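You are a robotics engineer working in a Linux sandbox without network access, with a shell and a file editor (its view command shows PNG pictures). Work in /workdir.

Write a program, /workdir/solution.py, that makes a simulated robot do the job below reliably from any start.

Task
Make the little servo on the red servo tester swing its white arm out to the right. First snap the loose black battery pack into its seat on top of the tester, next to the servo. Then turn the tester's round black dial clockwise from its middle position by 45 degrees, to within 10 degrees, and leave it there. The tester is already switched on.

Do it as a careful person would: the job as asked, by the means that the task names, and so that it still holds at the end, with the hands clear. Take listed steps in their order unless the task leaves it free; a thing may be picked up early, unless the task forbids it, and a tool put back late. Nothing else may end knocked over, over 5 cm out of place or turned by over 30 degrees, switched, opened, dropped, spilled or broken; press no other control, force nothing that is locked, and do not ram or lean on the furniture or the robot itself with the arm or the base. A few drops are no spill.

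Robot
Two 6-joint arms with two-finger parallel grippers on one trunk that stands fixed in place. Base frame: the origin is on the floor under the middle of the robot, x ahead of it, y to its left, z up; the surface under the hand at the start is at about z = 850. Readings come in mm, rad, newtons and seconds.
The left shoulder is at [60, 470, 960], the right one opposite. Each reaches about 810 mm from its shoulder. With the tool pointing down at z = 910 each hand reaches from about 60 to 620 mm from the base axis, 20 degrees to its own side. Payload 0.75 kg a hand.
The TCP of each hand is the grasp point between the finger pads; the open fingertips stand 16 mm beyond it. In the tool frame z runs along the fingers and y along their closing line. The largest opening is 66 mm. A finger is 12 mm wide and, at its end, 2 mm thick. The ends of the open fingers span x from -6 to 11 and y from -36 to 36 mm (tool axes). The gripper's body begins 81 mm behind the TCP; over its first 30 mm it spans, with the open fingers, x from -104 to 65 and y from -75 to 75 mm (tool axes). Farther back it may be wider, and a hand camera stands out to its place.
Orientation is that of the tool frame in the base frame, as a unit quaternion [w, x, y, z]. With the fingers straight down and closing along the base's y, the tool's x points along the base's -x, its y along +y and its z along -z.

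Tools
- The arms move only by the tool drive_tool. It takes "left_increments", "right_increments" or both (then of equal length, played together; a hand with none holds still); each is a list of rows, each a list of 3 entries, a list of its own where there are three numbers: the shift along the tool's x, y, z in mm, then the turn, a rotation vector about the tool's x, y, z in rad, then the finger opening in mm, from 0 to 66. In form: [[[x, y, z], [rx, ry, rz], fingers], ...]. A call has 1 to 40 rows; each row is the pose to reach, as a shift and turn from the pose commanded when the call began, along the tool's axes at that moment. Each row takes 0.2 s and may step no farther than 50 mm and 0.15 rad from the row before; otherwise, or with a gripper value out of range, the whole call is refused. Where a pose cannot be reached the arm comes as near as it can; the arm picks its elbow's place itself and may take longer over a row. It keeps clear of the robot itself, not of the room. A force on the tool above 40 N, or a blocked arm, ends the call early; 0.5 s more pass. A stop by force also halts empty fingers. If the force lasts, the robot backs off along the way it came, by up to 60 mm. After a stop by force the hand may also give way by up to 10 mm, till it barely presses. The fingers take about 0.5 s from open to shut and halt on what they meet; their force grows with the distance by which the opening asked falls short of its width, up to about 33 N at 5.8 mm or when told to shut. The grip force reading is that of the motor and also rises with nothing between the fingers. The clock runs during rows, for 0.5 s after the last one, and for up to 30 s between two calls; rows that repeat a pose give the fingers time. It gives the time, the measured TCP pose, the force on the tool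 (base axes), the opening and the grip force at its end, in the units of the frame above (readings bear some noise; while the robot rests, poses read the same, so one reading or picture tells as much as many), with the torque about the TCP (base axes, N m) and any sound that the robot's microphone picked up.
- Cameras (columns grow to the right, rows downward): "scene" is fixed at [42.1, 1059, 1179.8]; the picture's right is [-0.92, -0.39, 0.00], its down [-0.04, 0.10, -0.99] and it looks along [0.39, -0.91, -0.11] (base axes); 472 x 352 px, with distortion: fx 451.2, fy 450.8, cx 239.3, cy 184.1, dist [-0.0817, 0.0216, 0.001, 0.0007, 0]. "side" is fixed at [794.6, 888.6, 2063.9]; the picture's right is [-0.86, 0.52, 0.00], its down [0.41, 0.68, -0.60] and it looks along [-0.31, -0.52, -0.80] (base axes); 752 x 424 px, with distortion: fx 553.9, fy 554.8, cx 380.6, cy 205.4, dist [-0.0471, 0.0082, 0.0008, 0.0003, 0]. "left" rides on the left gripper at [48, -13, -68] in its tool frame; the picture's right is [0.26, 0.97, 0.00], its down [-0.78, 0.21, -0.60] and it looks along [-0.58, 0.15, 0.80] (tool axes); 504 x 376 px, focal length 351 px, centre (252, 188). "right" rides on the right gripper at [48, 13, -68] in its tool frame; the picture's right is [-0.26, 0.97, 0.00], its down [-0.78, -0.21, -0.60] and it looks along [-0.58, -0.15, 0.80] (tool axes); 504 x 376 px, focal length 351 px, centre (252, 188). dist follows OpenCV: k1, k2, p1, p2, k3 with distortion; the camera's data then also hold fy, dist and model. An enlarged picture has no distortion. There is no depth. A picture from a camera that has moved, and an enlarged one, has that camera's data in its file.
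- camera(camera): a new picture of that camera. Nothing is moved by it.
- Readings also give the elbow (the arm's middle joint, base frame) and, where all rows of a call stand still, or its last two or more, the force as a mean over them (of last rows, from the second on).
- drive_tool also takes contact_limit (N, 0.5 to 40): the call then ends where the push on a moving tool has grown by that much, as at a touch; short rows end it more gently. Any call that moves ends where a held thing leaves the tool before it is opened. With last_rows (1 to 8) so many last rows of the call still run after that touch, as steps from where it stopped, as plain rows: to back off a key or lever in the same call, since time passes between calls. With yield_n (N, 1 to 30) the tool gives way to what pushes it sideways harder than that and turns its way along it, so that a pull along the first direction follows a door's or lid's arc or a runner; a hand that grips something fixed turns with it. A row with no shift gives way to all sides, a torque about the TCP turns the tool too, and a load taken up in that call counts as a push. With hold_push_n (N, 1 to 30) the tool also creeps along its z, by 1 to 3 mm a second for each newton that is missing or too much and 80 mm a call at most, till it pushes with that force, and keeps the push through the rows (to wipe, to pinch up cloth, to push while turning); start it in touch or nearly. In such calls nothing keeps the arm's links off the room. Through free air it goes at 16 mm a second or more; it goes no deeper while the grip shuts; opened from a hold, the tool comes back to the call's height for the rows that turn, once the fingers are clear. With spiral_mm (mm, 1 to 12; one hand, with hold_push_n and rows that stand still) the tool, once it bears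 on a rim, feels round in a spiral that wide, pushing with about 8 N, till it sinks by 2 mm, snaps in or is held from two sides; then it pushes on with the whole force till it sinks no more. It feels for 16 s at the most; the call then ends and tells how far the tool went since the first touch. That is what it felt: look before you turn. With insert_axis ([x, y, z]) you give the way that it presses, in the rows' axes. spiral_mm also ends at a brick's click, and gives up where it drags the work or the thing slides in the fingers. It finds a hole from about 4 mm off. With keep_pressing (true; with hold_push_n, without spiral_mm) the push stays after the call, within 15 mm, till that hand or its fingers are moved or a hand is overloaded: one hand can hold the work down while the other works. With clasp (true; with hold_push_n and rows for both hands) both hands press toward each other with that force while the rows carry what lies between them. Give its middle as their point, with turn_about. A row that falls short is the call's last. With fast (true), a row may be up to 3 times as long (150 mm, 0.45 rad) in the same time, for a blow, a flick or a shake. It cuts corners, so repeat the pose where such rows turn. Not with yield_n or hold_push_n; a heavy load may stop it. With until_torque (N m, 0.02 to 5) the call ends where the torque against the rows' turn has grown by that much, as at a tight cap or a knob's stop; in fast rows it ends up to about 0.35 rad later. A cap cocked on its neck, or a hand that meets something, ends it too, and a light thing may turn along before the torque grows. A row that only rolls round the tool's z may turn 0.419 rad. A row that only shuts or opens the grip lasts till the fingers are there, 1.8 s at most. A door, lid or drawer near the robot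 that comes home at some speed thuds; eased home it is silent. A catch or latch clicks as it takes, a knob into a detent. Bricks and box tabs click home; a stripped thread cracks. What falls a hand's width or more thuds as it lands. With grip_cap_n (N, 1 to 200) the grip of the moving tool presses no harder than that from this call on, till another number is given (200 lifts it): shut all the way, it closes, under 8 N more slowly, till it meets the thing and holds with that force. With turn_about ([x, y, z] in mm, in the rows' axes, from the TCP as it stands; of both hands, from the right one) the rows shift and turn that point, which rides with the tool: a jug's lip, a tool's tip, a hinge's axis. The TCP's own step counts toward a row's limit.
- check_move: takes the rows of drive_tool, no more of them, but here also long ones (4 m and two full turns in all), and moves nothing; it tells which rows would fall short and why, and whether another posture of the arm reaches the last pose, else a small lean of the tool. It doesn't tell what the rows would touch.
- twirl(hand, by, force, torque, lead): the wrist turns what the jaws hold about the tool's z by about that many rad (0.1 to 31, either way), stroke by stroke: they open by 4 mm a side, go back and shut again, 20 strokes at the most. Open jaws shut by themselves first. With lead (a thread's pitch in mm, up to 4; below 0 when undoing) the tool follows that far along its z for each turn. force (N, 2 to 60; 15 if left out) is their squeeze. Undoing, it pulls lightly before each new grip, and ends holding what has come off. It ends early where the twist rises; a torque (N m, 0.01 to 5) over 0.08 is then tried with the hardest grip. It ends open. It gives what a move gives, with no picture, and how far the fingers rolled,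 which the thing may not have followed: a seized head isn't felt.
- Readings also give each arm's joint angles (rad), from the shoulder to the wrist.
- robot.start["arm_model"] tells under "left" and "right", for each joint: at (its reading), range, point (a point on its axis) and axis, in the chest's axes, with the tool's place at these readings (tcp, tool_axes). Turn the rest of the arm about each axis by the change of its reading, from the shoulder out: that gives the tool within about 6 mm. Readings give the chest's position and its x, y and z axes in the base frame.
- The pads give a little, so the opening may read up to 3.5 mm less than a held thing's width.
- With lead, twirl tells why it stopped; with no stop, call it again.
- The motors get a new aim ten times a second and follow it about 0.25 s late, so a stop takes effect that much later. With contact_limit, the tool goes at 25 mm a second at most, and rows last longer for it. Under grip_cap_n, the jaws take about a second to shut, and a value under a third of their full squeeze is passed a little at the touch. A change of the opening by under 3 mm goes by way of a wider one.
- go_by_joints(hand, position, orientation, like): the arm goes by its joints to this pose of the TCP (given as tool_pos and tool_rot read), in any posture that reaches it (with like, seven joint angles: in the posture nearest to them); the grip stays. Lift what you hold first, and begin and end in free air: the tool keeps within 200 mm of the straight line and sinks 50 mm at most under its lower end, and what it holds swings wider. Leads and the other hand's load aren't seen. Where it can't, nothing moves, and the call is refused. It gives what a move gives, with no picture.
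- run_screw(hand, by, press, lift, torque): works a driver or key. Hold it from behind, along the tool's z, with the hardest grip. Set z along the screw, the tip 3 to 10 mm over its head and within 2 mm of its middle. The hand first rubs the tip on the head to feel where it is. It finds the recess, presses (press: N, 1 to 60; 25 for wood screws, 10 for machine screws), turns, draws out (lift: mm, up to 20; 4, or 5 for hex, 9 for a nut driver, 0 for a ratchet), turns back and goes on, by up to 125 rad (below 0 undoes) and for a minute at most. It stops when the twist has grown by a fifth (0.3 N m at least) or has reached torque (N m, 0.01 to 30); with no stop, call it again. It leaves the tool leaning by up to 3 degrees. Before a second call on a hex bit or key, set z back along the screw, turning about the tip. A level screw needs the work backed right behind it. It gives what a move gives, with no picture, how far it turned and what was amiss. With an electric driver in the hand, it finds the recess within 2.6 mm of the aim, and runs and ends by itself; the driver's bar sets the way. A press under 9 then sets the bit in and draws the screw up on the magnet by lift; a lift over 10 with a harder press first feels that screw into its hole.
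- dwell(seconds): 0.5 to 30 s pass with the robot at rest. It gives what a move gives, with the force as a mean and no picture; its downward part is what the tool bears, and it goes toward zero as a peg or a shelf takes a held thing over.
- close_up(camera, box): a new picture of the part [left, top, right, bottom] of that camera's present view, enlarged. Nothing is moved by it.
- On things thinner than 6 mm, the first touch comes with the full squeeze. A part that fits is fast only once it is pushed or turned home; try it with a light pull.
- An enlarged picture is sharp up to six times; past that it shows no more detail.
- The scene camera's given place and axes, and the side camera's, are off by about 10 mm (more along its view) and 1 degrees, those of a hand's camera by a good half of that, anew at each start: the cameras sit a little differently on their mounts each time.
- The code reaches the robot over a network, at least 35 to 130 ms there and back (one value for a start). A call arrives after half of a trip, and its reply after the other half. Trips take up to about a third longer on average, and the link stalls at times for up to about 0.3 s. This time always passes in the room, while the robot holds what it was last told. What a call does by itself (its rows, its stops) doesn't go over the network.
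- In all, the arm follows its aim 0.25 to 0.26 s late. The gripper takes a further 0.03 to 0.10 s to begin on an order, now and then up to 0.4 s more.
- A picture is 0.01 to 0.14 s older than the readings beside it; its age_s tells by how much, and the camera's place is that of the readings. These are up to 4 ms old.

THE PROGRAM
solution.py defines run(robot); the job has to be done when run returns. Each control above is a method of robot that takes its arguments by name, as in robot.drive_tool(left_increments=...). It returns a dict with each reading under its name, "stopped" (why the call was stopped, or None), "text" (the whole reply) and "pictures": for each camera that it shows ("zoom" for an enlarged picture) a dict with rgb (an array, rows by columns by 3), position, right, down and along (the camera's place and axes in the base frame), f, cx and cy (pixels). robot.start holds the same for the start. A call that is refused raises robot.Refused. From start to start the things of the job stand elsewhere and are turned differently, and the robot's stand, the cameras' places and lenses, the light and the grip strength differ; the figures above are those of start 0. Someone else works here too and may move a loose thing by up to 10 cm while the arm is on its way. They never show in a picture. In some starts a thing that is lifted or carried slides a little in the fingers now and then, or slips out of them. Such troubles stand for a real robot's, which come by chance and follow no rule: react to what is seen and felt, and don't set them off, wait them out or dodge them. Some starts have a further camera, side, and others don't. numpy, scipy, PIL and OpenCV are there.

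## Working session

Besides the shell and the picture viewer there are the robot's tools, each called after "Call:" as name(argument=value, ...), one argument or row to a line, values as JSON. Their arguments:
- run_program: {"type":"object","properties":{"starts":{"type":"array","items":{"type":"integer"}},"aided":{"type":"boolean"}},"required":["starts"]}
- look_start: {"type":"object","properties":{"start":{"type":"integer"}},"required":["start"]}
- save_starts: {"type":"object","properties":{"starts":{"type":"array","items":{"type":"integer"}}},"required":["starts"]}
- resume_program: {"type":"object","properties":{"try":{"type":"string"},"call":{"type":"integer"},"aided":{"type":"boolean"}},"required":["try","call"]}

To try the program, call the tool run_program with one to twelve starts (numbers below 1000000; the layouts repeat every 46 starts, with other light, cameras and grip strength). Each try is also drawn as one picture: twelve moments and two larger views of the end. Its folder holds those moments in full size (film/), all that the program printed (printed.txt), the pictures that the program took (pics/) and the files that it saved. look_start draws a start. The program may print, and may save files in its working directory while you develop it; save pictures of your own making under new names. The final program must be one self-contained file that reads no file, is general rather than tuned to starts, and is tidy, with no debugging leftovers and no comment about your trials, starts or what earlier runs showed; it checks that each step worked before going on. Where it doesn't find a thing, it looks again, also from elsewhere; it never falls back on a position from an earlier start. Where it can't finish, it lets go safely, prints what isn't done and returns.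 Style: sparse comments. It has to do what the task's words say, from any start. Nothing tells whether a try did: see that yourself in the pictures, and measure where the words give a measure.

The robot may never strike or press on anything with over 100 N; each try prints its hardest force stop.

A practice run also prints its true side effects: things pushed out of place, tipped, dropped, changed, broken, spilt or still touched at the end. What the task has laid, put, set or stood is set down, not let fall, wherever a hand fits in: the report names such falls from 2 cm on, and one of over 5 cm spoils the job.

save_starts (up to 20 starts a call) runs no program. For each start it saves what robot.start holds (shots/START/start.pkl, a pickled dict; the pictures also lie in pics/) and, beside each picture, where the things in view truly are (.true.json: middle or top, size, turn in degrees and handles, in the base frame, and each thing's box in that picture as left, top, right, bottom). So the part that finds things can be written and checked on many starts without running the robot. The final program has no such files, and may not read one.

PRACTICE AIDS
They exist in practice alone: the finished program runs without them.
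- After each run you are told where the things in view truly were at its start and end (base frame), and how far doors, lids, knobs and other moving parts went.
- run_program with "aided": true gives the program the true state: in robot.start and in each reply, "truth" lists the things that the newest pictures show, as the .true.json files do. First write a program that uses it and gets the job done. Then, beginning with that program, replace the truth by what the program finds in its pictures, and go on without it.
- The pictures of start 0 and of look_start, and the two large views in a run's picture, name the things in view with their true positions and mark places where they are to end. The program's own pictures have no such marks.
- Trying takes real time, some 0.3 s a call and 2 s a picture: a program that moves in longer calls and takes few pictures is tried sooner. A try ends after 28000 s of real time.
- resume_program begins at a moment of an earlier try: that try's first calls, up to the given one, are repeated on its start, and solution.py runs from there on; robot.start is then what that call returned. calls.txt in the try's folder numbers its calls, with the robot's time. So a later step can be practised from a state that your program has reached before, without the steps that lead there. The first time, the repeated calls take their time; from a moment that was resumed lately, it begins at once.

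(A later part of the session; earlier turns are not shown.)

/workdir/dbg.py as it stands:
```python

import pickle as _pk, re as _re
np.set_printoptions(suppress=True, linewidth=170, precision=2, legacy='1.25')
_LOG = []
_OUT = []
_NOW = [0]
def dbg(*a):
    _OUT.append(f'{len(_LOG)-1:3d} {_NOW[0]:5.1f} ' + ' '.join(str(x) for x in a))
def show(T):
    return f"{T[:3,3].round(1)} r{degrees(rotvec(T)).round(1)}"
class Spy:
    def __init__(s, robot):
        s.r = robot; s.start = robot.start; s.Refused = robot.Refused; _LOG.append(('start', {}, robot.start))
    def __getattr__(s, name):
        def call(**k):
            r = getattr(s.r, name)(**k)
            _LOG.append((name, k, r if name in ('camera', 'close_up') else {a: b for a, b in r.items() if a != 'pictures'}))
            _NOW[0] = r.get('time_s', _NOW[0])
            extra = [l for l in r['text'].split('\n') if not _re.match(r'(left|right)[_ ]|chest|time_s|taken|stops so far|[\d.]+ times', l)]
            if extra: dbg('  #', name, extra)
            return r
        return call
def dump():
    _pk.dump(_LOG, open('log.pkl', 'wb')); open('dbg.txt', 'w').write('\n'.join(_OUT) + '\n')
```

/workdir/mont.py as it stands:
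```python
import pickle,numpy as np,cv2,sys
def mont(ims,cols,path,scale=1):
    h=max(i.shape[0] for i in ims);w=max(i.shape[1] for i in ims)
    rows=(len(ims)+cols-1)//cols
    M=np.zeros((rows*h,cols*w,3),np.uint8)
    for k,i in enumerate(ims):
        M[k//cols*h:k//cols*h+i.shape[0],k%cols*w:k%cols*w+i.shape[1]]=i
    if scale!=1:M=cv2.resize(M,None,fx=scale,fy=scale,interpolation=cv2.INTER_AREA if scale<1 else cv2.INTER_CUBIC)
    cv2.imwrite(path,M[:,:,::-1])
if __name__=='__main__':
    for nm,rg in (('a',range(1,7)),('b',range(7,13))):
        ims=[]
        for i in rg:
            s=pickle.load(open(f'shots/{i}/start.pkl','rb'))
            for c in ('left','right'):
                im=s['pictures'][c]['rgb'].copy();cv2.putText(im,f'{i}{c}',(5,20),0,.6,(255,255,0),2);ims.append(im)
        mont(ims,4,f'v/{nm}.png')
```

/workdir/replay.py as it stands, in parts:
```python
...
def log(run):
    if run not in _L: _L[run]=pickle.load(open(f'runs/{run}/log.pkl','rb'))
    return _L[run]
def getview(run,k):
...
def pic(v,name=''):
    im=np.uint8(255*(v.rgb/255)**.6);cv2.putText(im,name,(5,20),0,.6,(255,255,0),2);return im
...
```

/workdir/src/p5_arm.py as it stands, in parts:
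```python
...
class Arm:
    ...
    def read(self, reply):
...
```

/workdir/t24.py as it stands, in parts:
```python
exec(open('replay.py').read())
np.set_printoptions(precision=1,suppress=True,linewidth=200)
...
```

```bash
cd /workdir && cat t16.py && time python3 t16.py | cut -c1-230; grep -l "pop" runs/*/dbg.txt; python3 - <<'E'
exec(open('replay.py').read())
for c,a,r in log('019_start20'):
    if 'heard' in r: print(repr(r['heard']))
E
```

```text
import json,glob,time,sys
from solution import *
def layout(i):
    T={}
    for f in glob.glob(f'shots/{i}/pics/*.true.json'):
        for t in json.load(open(f))['things']: T[t['name']]=t
    f=lambda t,z:shift(*t['centre'][:2],z)@rz(radians(t['yaw']))
    return f(T['servo tester'],880),f(T['battery pack'],865),T
def plan(i,T,B,ty):
    t0=time.time();home=T;out=[]
    clutter=np.array([[506+d*.64,ty-62+d*.77,850] for d in (-22,0,22)]+[[570+a,ty+b,850] for a in(-25,0,25) for b in(-35,0,35)]+[[538,ty+135,850],[528,ty+62,850]])
    if not seat_in_reach(T,12):
        room=handle_costs(T,[(T,TESTER_BOXES),(B,[PACK_BOX])],False);obst=np.vstack([clutter,apply(B,lattice([PACK_BOX],20))])
        for n,goal in enumerate(itertools.islice(nearer_places(home,False,22),300)):
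            best=cheapest(room+both_hands(slide_costs,T,inv(T)@goal,6))
            if best and free_to_slide(T,goal,obst): break
        else: print(i,'NO DRAG',T[:2,3],degrees(yaw(T)));return
        k=best[1];out.append(f'drag {best[0]} side{HANDLE[k]} askew{degrees(ASKEW[k]):.0f} lean{degrees(HANDLE_LEAN[k]):.0f} n{n} {(goal-T)[:2,3]} {degrees(wrap(yaw(goal)-yaw(T))):.0f}');T=goal
    wishes=both_hands(seat_costs,T,12);things=[(T,TESTER_BOXES)]
    P=lambda B:room_cost(B@GRASPS,things,60.)+both_hands(arm_cost,B@GRASPS,12)
    if not cheapest(P(B)+wishes):
        free=(norm(SPOTS[:,None]-clutter,axis=-1).min(1)>55)&(distance(SPOTS,T,CASE)>65)
        r=plan_set_down(SPOTS[free],15,B,P(B),GRASPS,wishes,things,27)
        if r is None: print(i,'NO SET');return
        out.append(f'move {r[0]} {r[2][:2,3]} {degrees(yaw(r[2])):.0f}');B=r[2]
    h,k=cheapest(P(B)+wishes);out.append(f'seat {h} {degrees(LEANS[k]):.0f} {(P(B)+wishes).min():.1f}')
    if not dial_in_reach(T,12):
        room=handle_costs(T,[(T,TESTER_BOXES+SWUNG_HORN),(T@SEATED,[PACK_BOX])],True)
        for n,goal in enumerate(itertools.islice(nearer_places(home,True,22),300)):
            best=cheapest(room+both_hands(slide_costs,T,inv(T)@goal,6))
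            if best and free_to_slide(T,goal,clutter): break
        else: print(i,'NO DRAG2',T[:2,3],degrees(yaw(T)));return
        k=best[1];out.append(f'DRAG2 {best[0]} side{HANDLE[k]} askew{degrees(ASKEW[k]):.0f} lean{degrees(HANDLE_LEAN[k]):.0f} n{n} {(goal-T)[:2,3]} {degrees(wrap(yaw(goal)-yaw(T))):.0f}');T=goal
    c=both_hands(stroke_costs,T,radians(-45),12);h,n,k=cheapest(c);out.append(f'dial {h} {5*(n+1)} lean{degrees(lean_of(DIAL_GRIPS[k])):.0f} {c.min():.1f}')
    if displacement(inv(home)@T)>1:
        room=handle_costs(T,[(T,TESTER_BOXES+SWUNG_HORN),(T@SEATED,[PACK_BOX])],True)
        out.append('BACK '+str(next(((b[0],int(HANDLE[b[1]]),round(float(displacement(inv(home)@g)),2)) for g in ways_back(T,home) if (b:=cheapest(room+both_hands(slide_costs,T,inv(T)@g,6)))),None)))
    print(i,' | '.join(out),f'{time.time()-t0:.1f}s',flush=True)
if __name__=='__main__':
  for i in map(int,sys.argv[1:]) if sys.argv[1:] else range(36):
    T,B,W=layout(i);plan(i,T,B,W['practice board']['centre'][1] if 'practice board' in W else T[1,3]+170)
0 drag left side0 askew0 lean30 n0 [-10.   0.] -12 | seat right 42 1.9 | dial right 45 lean36 1.0 0.7s
1 drag left side0 askew30 lean36 n0 [-40.  30.] 30 | seat left 36 3.1 | dial left 45 lean30 1.2 | BACK ('left', 0, 0.0) 1.2s
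2 seat left 36 0.7 | dial left 45 lean36 1.7 0.1s
3 seat right 24 0.1 | dial right 45 lean-18 2.3 0.1s
4 drag left side2 askew-7 lean48 n1 [-40.  30.] -24 | move right [460. -80.] -120 | seat left 42 1.4 | dial left 45 lean42 1.2 | BACK ('left', 2, 0.15) 1.9s
5 seat right 36 1.4 | dial right 45 lean30 0.2 0.2s
6 seat right 42 1.3 | dial left 45 lean36 1.1 0.2s
7 seat right 36 0.7 | dial left 45 lean36 1.7 0.1s
8 drag right side0 askew0 lean30 n0 [-20. -20.] 12 | seat right 36 2.1 | dial right 45 lean24 0.2 0.8s
9 move right [460. -80.] -75 | seat left 36 2.1 | dial left 45 lean36 1.7 1.0s
10 move right [420. -40.] 165 | seat left 24 0.9 | dial left 15 lean48 7.0 0.5s
11 move left [460. 120.] -135 | seat left 24 0.1 | dial left 35 lean48 3.2 0.8s
12 drag right side0 askew7 lean30 n0 [-30. -20.] 6 | seat right 36 2.6 | dial right 45 lean36 1.0 0.7s
13 move left [420.   0.] 180 | seat left 24 0.1 | dial left 25 lean42 5.4 0.6s
14 drag right side2 askew30 lean54 n0 [0. 0.] -6 | seat right 42 1.6 | dial right 30 lean48 4.2 0.7s
15 drag right side0 askew0 lean30 n0 [-30. -20.] -12 | seat right 36 2.5 | dial right 45 lean36 1.8 1.1s
16 move right [ 460. -160.] 45 | seat right 30 0.4 | dial left 20 lean42 6.6 1.9s
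17 seat left 36 3.1 | dial left 45 lean42 2.4 0.2s
18 seat right 24 0.1 | DRAG2 right side5 askew0 lean24 n0 [-10.  10.] 6 | dial left 25 lean48 4.8 1.0s
19 seat right 30 0.6 | dial right 45 lean36 1.3 0.2s
20 move right [ 460. -160.] 30 | seat right 30 1.2 | DRAG2 left side5 askew-7 lean54 n0 [-50. -20.] -30 | dial right 30 lean24 4.1 | BACK ('left', 5, 0.0) 8.7s
21 drag left side0 askew0 lean42 n0 [-10. -20.] -12 | seat right 42 2.5 | dial right 40 lean48 2.9 0.6s
22 drag left side2 askew0 lean42 n0 [-20.  20.] -12 | move right [460. -80.] -120 | seat left 42 1.5 | dial left 45 lean30 0.4 1.3s
23 move left [420.   0.] 180 | seat left 24 0.4 | dial left 25 lean48 5.0 0.6s
24 seat right 24 0.1 | dial left 45 lean36 1.6 0.1s
25 seat right 30 1.6 | dial right 45 lean30 0.4 0.1s
26 move right [380. -80.] 60 | seat left 24 0.6 | dial right 45 lean30 0.6 1.1s
27 move right [ 460. -200.] 105 | seat right 30 1.4 | dial right 45 lean30 0.2 1.0s
28 drag right side2 askew0 lean48 n0 [-30. -10.] -18 | seat right 42 2.0 | dial right 45 lean30 0.6 0.7s
29 move left [460.   0.] 180 | seat left 30 1.6 | dial left 35 lean42 3.6 0.6s
30 seat right 24 0.1 | dial right 40 lean48 3.0 0.1s
31 seat right 24 0.1 | dial left 45 lean30 0.5 0.1s
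32 drag left side0 askew0 lean24 n0 [-20.   0.] 6 | seat left 36 2.8 | dial left 45 lean30 0.5 0.7s
33 seat right 42 1.4 | dial right 45 lean30 0.2 0.2s
34 drag left side0 askew15 lean42 n0 [-30. -20.] -6 | seat right 42 2.5 | dial right 45 lean42 1.7 0.7s
35 move right [460.   0.] 0 | seat left 24 0.1 | DRAG2 left side5 askew0 lean54 n0 [-30.  20.] 24 | dial left 20 lean42 6.7 4.9s
runs/019_start20/dbg.txt
'snap'
'pop'
'snap'
real	0m38.532s
user	0m31.882s
sys	0m1.914s
```

```bash
cd /workdir && cat pm.py; ls runs/019_start20 runs/019_start20/pics | tail -30 | tr '\n' ' '; python3 - <<'E'
exec(open('replay.py').read())
ims=[]
for k in (82,116,139,133):
    v,_=getview('019_start20',k);ims.append(pic(v,str(k)))
cv2.imwrite('v/a.png',np.vstack([np.hstack(ims[:2]),np.hstack(ims[2:])])[...,::-1])
E
```

```text
import sys,cv2,glob
from mont import mont
d=sys.argv[1]; cols=int(sys.argv[2]); sc=float(sys.argv[3]); ims=[]
fs=[f for n in sys.argv[4:] for f in sorted(glob.glob(f'runs/{d}*/pics/{int(n):03d}_*.png'))] if len(sys.argv)>4 else sorted(glob.glob(f'runs/{d}*/pics/*.png'))
for f in fs:
    im=cv2.imread(f)[:,:,::-1].copy()
    im=(255*(im/255.)**.65).astype('uint8')
    cv2.putText(im,f.split('/')[-1][:-4],(5,20),0,.6,(255,255,0),2);ims.append(im)
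mont(ims,cols,'v/a.png',sc)
123_right.json 123_right.png 124_zoom.json 124_zoom.png 125_zoom.json 125_zoom.png 127_right.json 127_right.png 130_right.json 130_right.png 131_zoom.json 131_zoom.png 142_right.json 142_right.png 143_zoom.json 143_zoom.png 144_zoom.json 144_zoom.png 149_left.json 149_left.png 151_left.json 151_left.png 163_left.json 163_left.png 169_right.json 169_right.png 170_zoom.json 170_zoom.png 171_zoom.json 171_zoom.png 
```

View /workdir/v/a.png

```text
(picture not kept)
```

```bash
cd /workdir && cat src/p3_vis.py
```

```text
# ---------------------------------------------------------------- pictures

class View:
    """A picture, the pose of its camera and what may hide things in it, as (pose, boxes)."""

    def __init__(self, picture, at, blockers):
        self.at, self.blockers = at, list(blockers)
        self.focal, self.centre = picture["f"], np.array([picture["cx"], picture["cy"]]) - .5
        self.rgb = balanced(np.asarray(picture["rgb"], np.float32))
        self.size = np.array(self.rgb.shape[1::-1])
        r, g, b = self.rgb.transpose(2, 0, 1).copy()
        self.layers = {"red": r, "green": g, "redness": r - (g + b) / 2, "yellowness": g - b}

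    def project(self, X, T=np.eye(4)):
        Y = apply(inv(self.at) @ T, X)
        return Y[..., :2] / np.maximum(Y[..., 2:], 1) * self.focal + self.centre

    def shows(self, X, T=np.eye(4), border=2, also=()):
        uv, X = self.project(X, T), apply(T, X)
        ok = ((uv > border) & (uv < self.size - 1 - border)).all(-1)
        for at, boxes in [*self.blockers, *also]:
            ok[ok] = ~hidden(apply(inv(at), X[ok]), apply(inv(at), self.at[:3, 3]), boxes)
        return ok


def balanced(rgb):
    """The picture without its colour cast, which shows in the light and nearly grey parts."""
    pixels = rgb[::3, ::3].reshape(-1, 3) + 1
    pixels = pixels[(pixels.max(1) < 250) & (pixels.min(1) > .55 * pixels.max(1))]
    if len(pixels) < 100:
        return rgb
    pixels = pixels[pixels[:, 1] >= np.percentile(pixels[:, 1], 60)]
    return rgb / np.median(pixels / pixels[:, 1:2], 0)


def camera_pose(picture, position):
    u, _, v = np.linalg.svd(np.c_[picture["right"], picture["down"], picture["along"]])
    return pose(u @ v, position)


def sample(image, uv):
    flat = np.clip(uv, -9, 9000).astype(np.float32).reshape(len(uv), -1, 2)
    out = cv2.remap(image, flat, None, cv2.INTER_LINEAR, borderMode=cv2.BORDER_REPLICATE)
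    return out.reshape(uv.shape[:-1] + image.shape[2:])


def blur(image, sigma):
    return cv2.GaussianBlur(np.asarray(image, np.float32), None, sigma)


def hidden(X, eye, boxes):
    """Points whose line of sight passes through one of the boxes."""
    out = np.zeros(X.shape[:-1], bool)
    ray = eye - X + 1e-9
    for box in np.reshape(boxes, (-1, 3, 2)):
        a, b = (box[:, 0] - X) / ray, (box[:, 1] - X) / ray
        enter, leave = np.minimum(a, b).max(-1), np.maximum(a, b).min(-1)
        out |= (np.maximum(enter, 0) < leave) & (enter < 1)
    return out


def rectangle(x0, x1, y0, y1, step):
    """Points along its sides, away from the corners, and their outward normals."""
    corners = np.array([[x0, y0], [x1, y0], [x1, y1], [x0, y1], [x0, y0]], float)
    points, normals = [], []
    for a, b in zip(corners, corners[1:]):
        length = norm(b - a)
        n = max(1, int(.75 * length / step))
        points += [(a + b) / 2 + (b - a) / length * step * (k - (n - 1) / 2) for k in range(n)]
        normals += [np.array([b[1] - a[1], a[0] - b[0]]) / length] * n
    return np.array(points), np.array(normals)


def circle(x, y, r, step=1.5):
    a = np.linspace(0, 2 * pi, max(8, int(2 * pi * r / step)), endpoint=False)
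    normals = np.c_[cos(a), sin(a)]
    return normals * r + [x, y], normals


class Outlines:
    """Edges of upright parts: (kind, outline, [(height, inset), ...], farthest search in mm)."""

    def __init__(self, parts, solids):
        rings = max(len(part[2]) for part in parts)
        self.points = np.vstack([
            np.stack([np.c_[p - n * inset, np.full(len(p), z)] for z, inset in (profile * rings)[:rings]], 1)
            for _, (p, n), profile, _ in parts])
        self.normals = np.vstack([np.c_[n, np.zeros(len(n))] for _, (_, n), _, _ in parts])
        self.kinds = np.array([kind for kind, (p, _), _, _ in parts for _ in p])
        self.limits = np.array([limit for _, (p, _), _, limit in parts for _ in p])
        self.solids = solids


EDGE_KINDS = {"dark": ("red", -1, .25), "light": ("green", 1, .2), "red": ("redness", 1, .45),
              "yellow": ("yellowness", 1, .35)}


def find_edges(model, view, T, reach):
    """For each visible edge point: the point, its normal in the picture, the edge's place along it, found."""
    eye = apply(inv(T), view.at[:3, 3])
    along = np.cross([0, 0, 1], model.normals)
    outward = np.cross(along, model.points[:, 0] - eye)
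    outward *= np.sign((outward * model.normals).sum(1, keepdims=True))
    X = model.points[np.arange(len(along)), np.einsum("nkj,nj->nk", model.points, outward).argmax(1)]
    seen = view.shows(X, T, 6, [(T, model.solids)])
    if seen.sum() < 6:
        return None
    X, along, kinds, limits = X[seen], along[seen], model.kinds[seen], model.limits[seen]
    uv = view.project(X, T)
    along = view.project(X + along, T) - uv
    normal = np.c_[along[:, 1], -along[:, 0]] / norm(along, axis=1, keepdims=True)
    scale = ((view.project(X + model.normals[seen], T) - uv) * normal).sum(1)
    normal *= np.sign(scale)[:, None]
    s = np.arange(-np.ceil(reach) - 3, np.ceil(reach) + 3.1, .5)
    lines = (uv[:, None, None] + normal[:, None, None] * s[:, None]
             + along[:, None, None] * np.linspace(-.45, .45, 4)[:, None, None])
    s = s[4:-4]
    offset, found = np.zeros(len(X)), np.zeros(len(X), bool)
    for kind in set(kinds):
        layer, sign, contrast = EDGE_KINDS[kind]
        mine = kinds == kind
        profile = cv2.GaussianBlur(sample(view.layers[layer], lines[mine]).mean(1) * sign, (7, 1), 1.2)
        slope, inner, outer = (profile[:, :-2] - profile[:, 2:])[:, 3:-3], profile[:, :-8], profile[:, 8:]
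        step = (inner - outer) / (abs(inner) + abs(outer) + 4)
        limit = np.clip(limits[mine] * abs(scale[mine]), 1.5, reach)[:, None]
        peak = np.pad((slope[:, 1:-1] >= slope[:, :-2]) & (slope[:, 1:-1] > slope[:, 2:]), ((0, 0), (1, 1)))
        peak &= (abs(s) <= limit) & (step > .6 * contrast) & (inner - outer > 3)
        score = peak * np.minimum(step, 2 * contrast) * (1 - .4 * (s / limit) ** 2)
        row, k = np.arange(len(score)), np.clip(score.argmax(1), 1, len(s) - 2)
        a, b, c = slope[row, k - 1], slope[row, k], slope[row, k + 1]
        offset[mine] = s[k] + .25 * np.clip((a - c) / np.minimum(a - 2 * b + c, -1e-6), -1, 1)
        found[mine] = score[row, k] > 0
    return X, normal, (uv * normal).sum(1) + offset, found


def fit_edges(model, view, guess, reaches, trust=(0,) * 6):
    """Pose that lays the model's edges on the picture's, the share of them that fit, and their number."""
    T, nudges = guess, np.diag([1e-4] * 3 + [1e-2] * 3)
    for reach in reaches:
        if (edges := find_edges(model, view, T, reach)) is None:
            return guess, 0, 0
        X, normal, at, found = edges

        def misses(T):
            return (view.project(X, T) * normal).sum(1) - at

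        for share in (.5, .35, .25):
            r, D = misses(T), inv(guess) @ T
            J = np.stack([(misses(moved(T, d)) - r) / d.sum() for d in nudges], 1)
            w = found / (1 + (r / max(reach * share, .4)) ** 2) ** 2
            damping = np.diag(np.add([30 * reach ** 2] * 3 + [.01] * 3, trust))
            pull = J.T @ (w * r) + trust * np.r_[rotvec(D), D[:3, 3]]
            T = moved(T, -np.linalg.solve(J.T @ (J * w[:, None]) + damping, pull))
    fits = found & (abs(misses(T)) < .8)
    return T, fits.mean(), fits.sum()


# ---------------------------------------------------------------- seeing the tester

CELL = 4.
GROUND = grid(240, 860, -640, 640, CELL, TABLE)
FLAT = [(0, 0)]
SEAT_PARTS = [("dark", rectangle(14, 62, 0, 52, 2), FLAT, 99), ("light", rectangle(45.3, 50.7, 15.7, 18.3, 1.2), FLAT, 3),
              ("light", rectangle(25, 31, 14.7, 16.05, 2.2), FLAT, 2), ("yellow", circle(28, 26, 4.45), [(0, 0), (.5, 0)], 3),
              ("light", rectangle(27.3, 28.7, 12.4, 18.4, 2.2), FLAT, 2), ("yellow", circle(48, 26, 4.45), [(0, 0), (.5, 0)], 3)]
OTHER_PARTS = [("dark", rectangle(-3, 15, -42, -14, 2), FLAT, 99),
               ("dark", circle(*DIAL_AT[:2], 13.5, 2), [(0, 0), (2, 0), (DIAL_TOP, 2.2)], 99),
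               ("dark", circle(-3.6, 44, 4.6, 2.5), FLAT, 99),
               ("red", rectangle(-67.6, 67.6, -54.7, 54.7, 4), [(-24.3, 0), (-3.5, 0), (0, 3.5)], 99),
               ("yellow", circle(42, -28, 7.8), [(0, 0), (5.6, 0), (6.6, 1)], 99),
               ("light", circle(*HORN_AT[:2], 5.5), [(39.3, 0), (42.3, 0)], 4),
               *[("light", circle(x, y, 2.1), [(.3, 0)], 3) for x, y in ((-62, -49), (62, -49), (-62, 49))]]
SOLIDS = [(-58, -18, 16, 36, 0, 36), (-65, -11, 16, 36, 24, 28), (-46, -30, -32, -16, 0, 17), (1, 11, -38, -18, 0, 6)]
BARE_TESTER = Outlines(SEAT_PARTS + OTHER_PARTS, SOLIDS)
LOADED_TESTER = Outlines(OTHER_PARTS, SOLIDS + [(15, 61, 1, 51, 0, 30)])


@lru_cache
def tester_pattern(turn):
    X = apply(rz(-turn), grid(-104, 104, -104, 104, CELL))
    outside, dark = distance(X, np.eye(4), CASE), distance(X, np.eye(4), SEAT + SERVO + DIAL + SWITCH) <= 0
    return np.where(outside > 0, -outside / 25 * (outside < 20), np.where(dark, -1.5, 1)).astype(np.float32)


def search_tester(view, model, near=None):
    """The tester's pose, anywhere in the view or close to the pose near; or None."""
    X = GROUND + [0, 0, TESTER_TOP - TABLE]
    r, g, _ = sample(view.rgb, view.project(X)).transpose(2, 0, 1)
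    red = view.shows(X) * np.clip(((r - g) / (r + g + 10) - .25) * 8, -1, 1)
    turns = radians(np.arange(0, 360, 7.5))
    scores = np.array([cv2.filter2D(red, -1, tester_pattern(turn), borderType=cv2.BORDER_CONSTANT) for turn in turns])
    scores = (scores * (blur(red > 0, 8) > .2)).reshape(len(turns), -1)
    X, best = X.reshape(-1, 3), scores.max(1)
    if near is None:
        peaks = [k for k in np.argsort(-best) if best[k] >= max(best[k - 1], best[k + 1 - len(best)], 1)]
        guesses = [shift(*X[scores[k].argmax()]) @ rz(turns[k]) for k in peaks[:5]]
    else:
        scores = np.where(norm(X - near[:3, 3], axis=1) < 45, scores, -inf)
        guesses = [near] + [shift(*X[scores[k].argmax()]) @ rz(turns[k])
                            for k in np.argsort(abs(wrap(turns - yaw(near))))[:3]]
    fits = [fit_edges(model, view, T, (16, 12, 9, 6, 4, 2, 2)) for T in guesses]
    if not fits:
        return None
    T, share, count = fit_edges(model, view, max(fits, key=lambda fit: fit[1] * fit[2])[0], (6, 4, 2, 2))
    dbg("    tester", show(T), round(share, 2), count, [round(fit[1], 2) for fit in fits])
    sure = share > .42 and count > 60 or near is not None and share > .55 and count > 30
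    return T if sure and tilt(T) < .25 else None


def seat_is_bare(view, tester):
    r, g, b = sample(view.rgb, view.project(grid(23, 53, 21, 31, 1), tester)).T
    return np.mean((g > 1.5 * b + 3) & (g > .5 * r)) > .04


def read_dial(view, tester):
    """Clockwise angle of the dial's white mark from the middle position, or None."""
    angles, step = radians(np.arange(-120, 120)), .2
    X = apply(rz(-angles), grid(-3.6, 3.6, 3.2, 8.8, step).reshape(-1, 3)).reshape(len(angles), -1, 37, 3)
    top = tester @ shift(*DIAL_AT[:2], DIAL_TOP)
    light = np.log(sample(view.layers["green"], view.project(X, top)) + 5)
    ridge = light[..., 7:-7] - np.maximum(light[..., :-14], light[..., 14:])
    ridge = np.minimum(ridge[..., :-2], np.minimum(ridge[..., 1:-1], ridge[..., 2:]))
    score = (ridge.mean(1) + np.percentile(ridge, 20, axis=1)).max(1) / 2
    dbg("    mark", degrees(angles[score.argmax()]), round(score.max(), 2))
    if score.max() < .25 or not view.shows(X[score.argmax(), :, 18], top).all():
        return None
    return np.average(angles, weights=np.maximum(score - .85 * score.max(), 0))


def bare_ground(view, things):
    """For each cell of the table: 1 where it is bare, -1 where something lies, 0 where it isn't seen."""
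    light, unit = np.log(view.rgb + 8), view.focal / (view.at[2, 3] - TABLE)
    kernel = np.ones((int(4 * unit) * 2 + 1,) * 2, np.uint8)
    green = blur(light[..., 1], .7)
    thin = np.maximum(*(cv2.morphologyEx(green, op, kernel) for op in (cv2.MORPH_BLACKHAT, cv2.MORPH_TOPHAT)))
    hue = blur(light[..., ::2] - light[..., 1:2], 1)
    uv, seen = view.project(GROUND), view.shows(GROUND, border=6, also=things)
    seen = cv2.erode(seen.astype(np.uint8), np.ones((5, 5))) > 0
    if not seen.any():
        return seen * 0
    hue = norm(hue - np.median(sample(hue, uv)[seen], 0), axis=-1)
    odd = (thin > .3) | (hue > .4) | (green < np.percentile(sample(green, uv)[seen], 75) - 1.5)
    return seen * np.where(sample(cv2.dilate(np.float32(odd), np.ones((3, 3))), uv) > .5, -1, 1)


# ---------------------------------------------------------------- seeing the pack

LETTER_STROKES = [
    (-16.49, 5.62, -16.27, 10.29, -14.33, 5.68, -12.32, 10.27, -12.19, 5.57), (-10.59, 8.48, -9.65, 9.12, -8.44, 8.77,
    -7.99, 5.33), (-8.64, 7.49, -10.5, 7.27, -10.85, 5.91, -9.77, 5.32, -8.31, 6.2), (-6.53, 8.86, -6.57, 5.5),
    (-6.58, 8.44, -5.4, 8.97), (-4.18, 8.83, -4.2, 5.53), (-4.2, 8.46, -3.04, 8.96), (-0.91, 8.99, -1.84, 8.31, -1.87,
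    6.08, -0.68, 5.24, 0.73, 5.92, 0.76, 8.33, -0.22, 9.01), (1.7, 8.85, 2.75, 5.31, 3.99, 8.9, 5.15, 5.31, 6.26,
    8.82), (6.94, 8.82, 8.31, 5.24, 9.73, 8.8), (11.85, 8.92, 10.85, 8.26, 10.78, 6.05, 11.94, 5.15, 13.37, 5.78,
    13.48, 8.12, 12.61, 8.88), (14.99, 10.12, 14.97, 5.38), (16.67, 9.56, 16.59, 5.49, 17.31, 5.24), (16.18, 8.75,
    17.29, 8.77), (-15.14, -0.04, -12.68, -0.09, -12.12, 1.28, -12.75, 2.02, -15.08, 2.12, -15.09, -2.37, -12.47,
    -2.27, -11.82, -1.26, -12.76, 0.14), (-10.79, -2.4, -8.78, 2.31, -6.84, -2.43), (-10.05, -0.9, -7.71, -0.91),
    (-6.61, 2.03, 1.38, 1.97), (-4.86, 2.07, -4.87, -2.45), (-0.38, 1.99, -0.41, -2.49), (5.85, 1.95, 2.72, 1.97, 2.7,
    -2.47, 5.98, -2.5), (2.64, -0.19, 5.62, -0.21), (7.41, -2.54, 7.42, 1.96, 10.23, 1.85, 10.96, 0.89, 10.37, -0.36,
    7.48, -0.53), (9.4, -0.44, 10.85, -2.6), (12.21, 1.97, 13.95, -0.73, 15.72, 1.94), (13.94, -0.54, 13.94, -2.59),
    (-5.42, -10.29, -5.45, -5.64, -7.87, -9.19, -4.7, -9.27), (-3.28, -9.97, -3.32, -10.35), (-0.92, -8.06, -1.66,
    -6.72, -0.93, -5.72, 0.54, -5.81, 1.08, -6.95, 0.51, -7.69, -1.69, -8.55, -1.38, -10.3, 0.53, -10.43, 1.2, -9.18,
    0.36, -7.81), (4.22, -5.85, 6.16, -10.55, 8.14, -5.88)]
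SIGN_BOXES = [(-10, -18.23, 2.61, .64), (-10, -18.23, .64, 2.61), (10, -16.99, 2.37, 1.16)]
LABEL_STEP = .25
LABEL_GRID = grid(-19, 19, -22.5, 13, LABEL_STEP, PACK_BOX[5])


def draw_label(X):
    """The white print on the pack's top, 0 to 1, at the points X."""
    xy = X[..., :2]
    gap = np.min([(abs(xy - box[:2]) - box[2:]).max(-1) for box in SIGN_BOXES], 0)
    for stroke in LETTER_STROKES:
        corners = np.reshape(stroke, (-1, 2))
        for a, b in zip(corners, corners[1:]):
            t = np.clip((xy - a) @ (b - a) / ((b - a) @ (b - a)), 0, 1)
            gap = np.minimum(gap, norm(xy - a - t[..., None] * (b - a), axis=-1) - .4)
    return np.clip(.5 - gap / .3, 0, 1).astype(np.float32)


LABEL = draw_label(LABEL_GRID)


def contrast_of(image, sigma, step=LABEL_STEP):
    a = blur(image, sigma / step)
    a = a - blur(a, 2.5 / step)
    return a / np.sqrt(blur(a * a, 4 / step) + .02 * (a * a).mean() + 1e-9)


def fit_label(view, T):
    """Pose that lays the pack's print on the picture, and how well the two agree, up to 1."""
    X = LABEL_GRID
    for sigma in (1.2, 1, .8, .6, .5, .4, .3, .3, .3):
        seen = view.shows(X[::4, ::4], T).repeat(4, 0).repeat(4, 1)[:X.shape[0], :X.shape[1]]
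        if seen.mean() < .4:
            return T, 0
        have, want = contrast_of(sample(view.layers["green"], view.project(X, T)), sigma), contrast_of(LABEL, sigma)
        gy, gx = np.gradient((have + want) / 2, LABEL_STEP)
        ray = X - apply(inv(T), view.at[:3, 3])
        g = np.stack([gx, gy, -(gx * ray[..., 0] + gy * ray[..., 1]) / ray[..., 2]], -1)
        J, r = np.concatenate([np.cross(X - [0, 0, PACK_BOX[5]], g), g], -1)[seen], (have - want)[seen]
        w = 1 / (1 + blur((have - want) ** 2, 8)[seen] / .5)
        damping = np.diag([1e5 * sigma ** 4] * 3 + [1] * 3)
        x = -np.linalg.solve(J.T @ (J * w[:, None]) + damping, J.T @ (w * r))
        T = moved(T @ shift(z=PACK_BOX[5]), x) @ shift(z=-PACK_BOX[5])
    return T, np.corrcoef(have[seen], want[seen])[0, 1]


def search_label(view, poses, radius):
    """The pack within radius of one of the poses, or None."""
    want = contrast_of(cv2.resize(blur(LABEL, 2), (39, 36), interpolation=cv2.INTER_AREA), .6, 1)
    X = grid(-19 - radius, 19 + radius, -22.25 - radius, 12.75 + radius, 1, PACK_BOX[5])
    poses = np.reshape(poses, (-1, 4, 4))
    image = blur(view.layers["green"], .4 * view.focal / apart(view.at, poses[0])[0])
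    guesses = []
    for T in poses:
        score = cv2.matchTemplate(contrast_of(sample(image, view.project(X, T)), .6, 1), want, cv2.TM_CCOEFF_NORMED)
        _, best, _, (x, y) = cv2.minMaxLoc(score)
        guesses.append((best, T @ shift(x - radius, y - radius)))
    for _, T in sorted(guesses, key=lambda guess: -guess[0])[:3]:
        T, match = fit_label(view, T)
        dbg("    label", show(T), round(match, 2), round(_, 2))
        if match > .7:
            return T
    return None


def variants(view, T, lifts, turns):
    """The pose T, nearer to the camera by each of the lifts and turned by each of the turns in degrees."""
    lift, turn = product(lifts, radians(turns))
    toward = view.at[:3, 3] - T[:3, 3]
    return shift(*np.outer(toward / norm(toward), lift)) @ T @ rz(turn)


def box_scores(view, layers, T, box):
    """How well a black box at each of the poses T explains the picture, up to 1."""
    rim, normal = rectangle(*box[:4], 4)
    eye = apply(inv(T), view.at[:3, 3])
    z = np.where(eye[:, :2] @ normal.T > (rim * normal).sum(1), box[4], box[5])
    gap = max(2, 3 * norm(eye[0]) / view.focal)
    outer, inner = (np.dstack([np.broadcast_to(rim + out * normal, z.shape + (2,)), z]) for out in (gap, -gap))
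    top = grid(-.8, .8, -.8, .8, .4, 1).reshape(-1, 3) * box[1::2]
    outer, inner, top = (sample(layers, view.project(X, T)) for X in (outer, inner, top))
    step = np.clip((outer - inner)[..., 0] / .45, -.5, 1) * (outer[..., 2] > .9) * (inner[..., 2] > .9)
    inside = np.hstack([top, inner])[..., 0]
    bright = np.clip((inside - np.minimum(np.median(inside, 1, keepdims=True) + .2, 0)) / .3, 0, 1).mean(1)
    return step.mean(1) - bright - 2 * top[..., 1].mean(1)


def search_box(view, level, things, allowed, boxes=(FLAT_BOX, STANDING_BOX)):
    """Pose, box and score of a black thing of the pack's size that rests at that level, or None."""
    X = GROUND + [0, 0, level - TABLE + 25]
    uv, seen = view.project(X), view.shows(X, also=things)
    if not seen.any():
        return None
    light = np.log(blur(view.rgb, .7) + 6)
    light -= np.percentile(sample(light, uv)[seen], 85, axis=0)
    rows, columns = np.mgrid[:view.size[1]:4, :view.size[0]:4]
    rays = np.dstack([(np.dstack([columns, rows]) - view.centre) / view.focal, np.ones(rows.shape)])
    clear = cv2.resize(np.float32(view.shows(300 * rays, view.at)), view.size)
    colour = np.clip(4 * np.ptp(blur(light, 1), axis=2) - 1.4, 0, 1)
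    kernel = np.ones((int(4 * view.focal / (view.at[2, 3] - level)) * 2 + 1,) * 2)
    unprinted = cv2.morphologyEx(light.max(2), cv2.MORPH_OPEN, kernel)
    layers = np.float32(np.dstack([unprinted + 1.1, colour, clear]))
    dark = seen & (sample(layers, uv)[..., 0] < 0)
    blobs = (blur(dark, 3) - .7 * blur(dark, 9)) * allowed(X)
    peaks = (blobs == cv2.dilate(blobs, np.ones((7, 7)))) & (blobs > .1)
    found = []
    for at, box in itertools.product(X[peaks][np.argsort(-blobs[peaks])[:6]], boxes):
        T = shift(at[0], at[1], level + box[5])
        for steps, turns in ((np.arange(-15, 16, 3), range(0, 180, 10)), (np.arange(-2, 2.1, .8), range(-6, 7, 2))):
            x, y, turn = product(steps, steps, radians(turns))
            tries = shift(x, y) @ T @ rz(turn)
            scores = box_scores(view, layers, tries, box) * allowed(tries[:, :3, 3])
            T = tries[scores.argmax()]
        found.append((T, box, scores.max()))
    dbg("    boxes", *[f"{s:.2f} {T[:2, 3].round()} {b[1]};" for T, b, s in sorted(found, key=lambda f: -f[2])[:3]])
    return max((box for box in found if box[2] > .5), key=lambda box: box[2], default=None)


# ---------------------------------------------------------------- seeing the fingers

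FINGER_OUTLINE = np.array([[-11.5, 35.5, -14], [-1.6, 33, 16], [8.8, 33, 16], [14.6, 46.9, -14]])


def fingers_offset(view, tool, image):
    """Where the open fingertips appear in the image, relative to where they should."""
    t = np.linspace(.12, .88, 10)[:, None]
    sides = [(a * [1, s, 1], b * [1, s, 1]) for s in (1, -1) for a, b in zip(FINGER_OUTLINE, FINGER_OUTLINE[1:])]
    X = np.vstack([a + t * (b - a) for a, b in sides])
    along = np.repeat([(b - a) / norm(b - a) for a, b in sides], len(t), 0)
    uv = view.project(X, tool)
    along = view.project(X + along, tool) - uv
    normal = (np.c_[along[:, 1], -along[:, 0]] / norm(along, axis=1, keepdims=True)).reshape(2, -1, 2)
    uv = uv.reshape(normal.shape)
    normal = (normal * np.sign(((uv - uv.mean(1, keepdims=True)) * normal).sum((1, 2), keepdims=True))).reshape(-1, 2)
    best = np.zeros(3)
    for step, count, gap in ((1.5, 12, 6), (.5, 4, 3), (.15, 4, 1.5)):
        tries = best + step * np.transpose(product(*[range(-count, count + 1)] * 3))
        uv = view.project(X + tries[:, None], tool)
        scores = np.clip(sample(image, uv + gap * normal) - sample(image, uv - gap * normal), -1, gap ** .5 / 2).mean(1)
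        best = tries[scores.argmax()]
    dbg("    fingers", best, round(scores.max(), 2))
    return best
```

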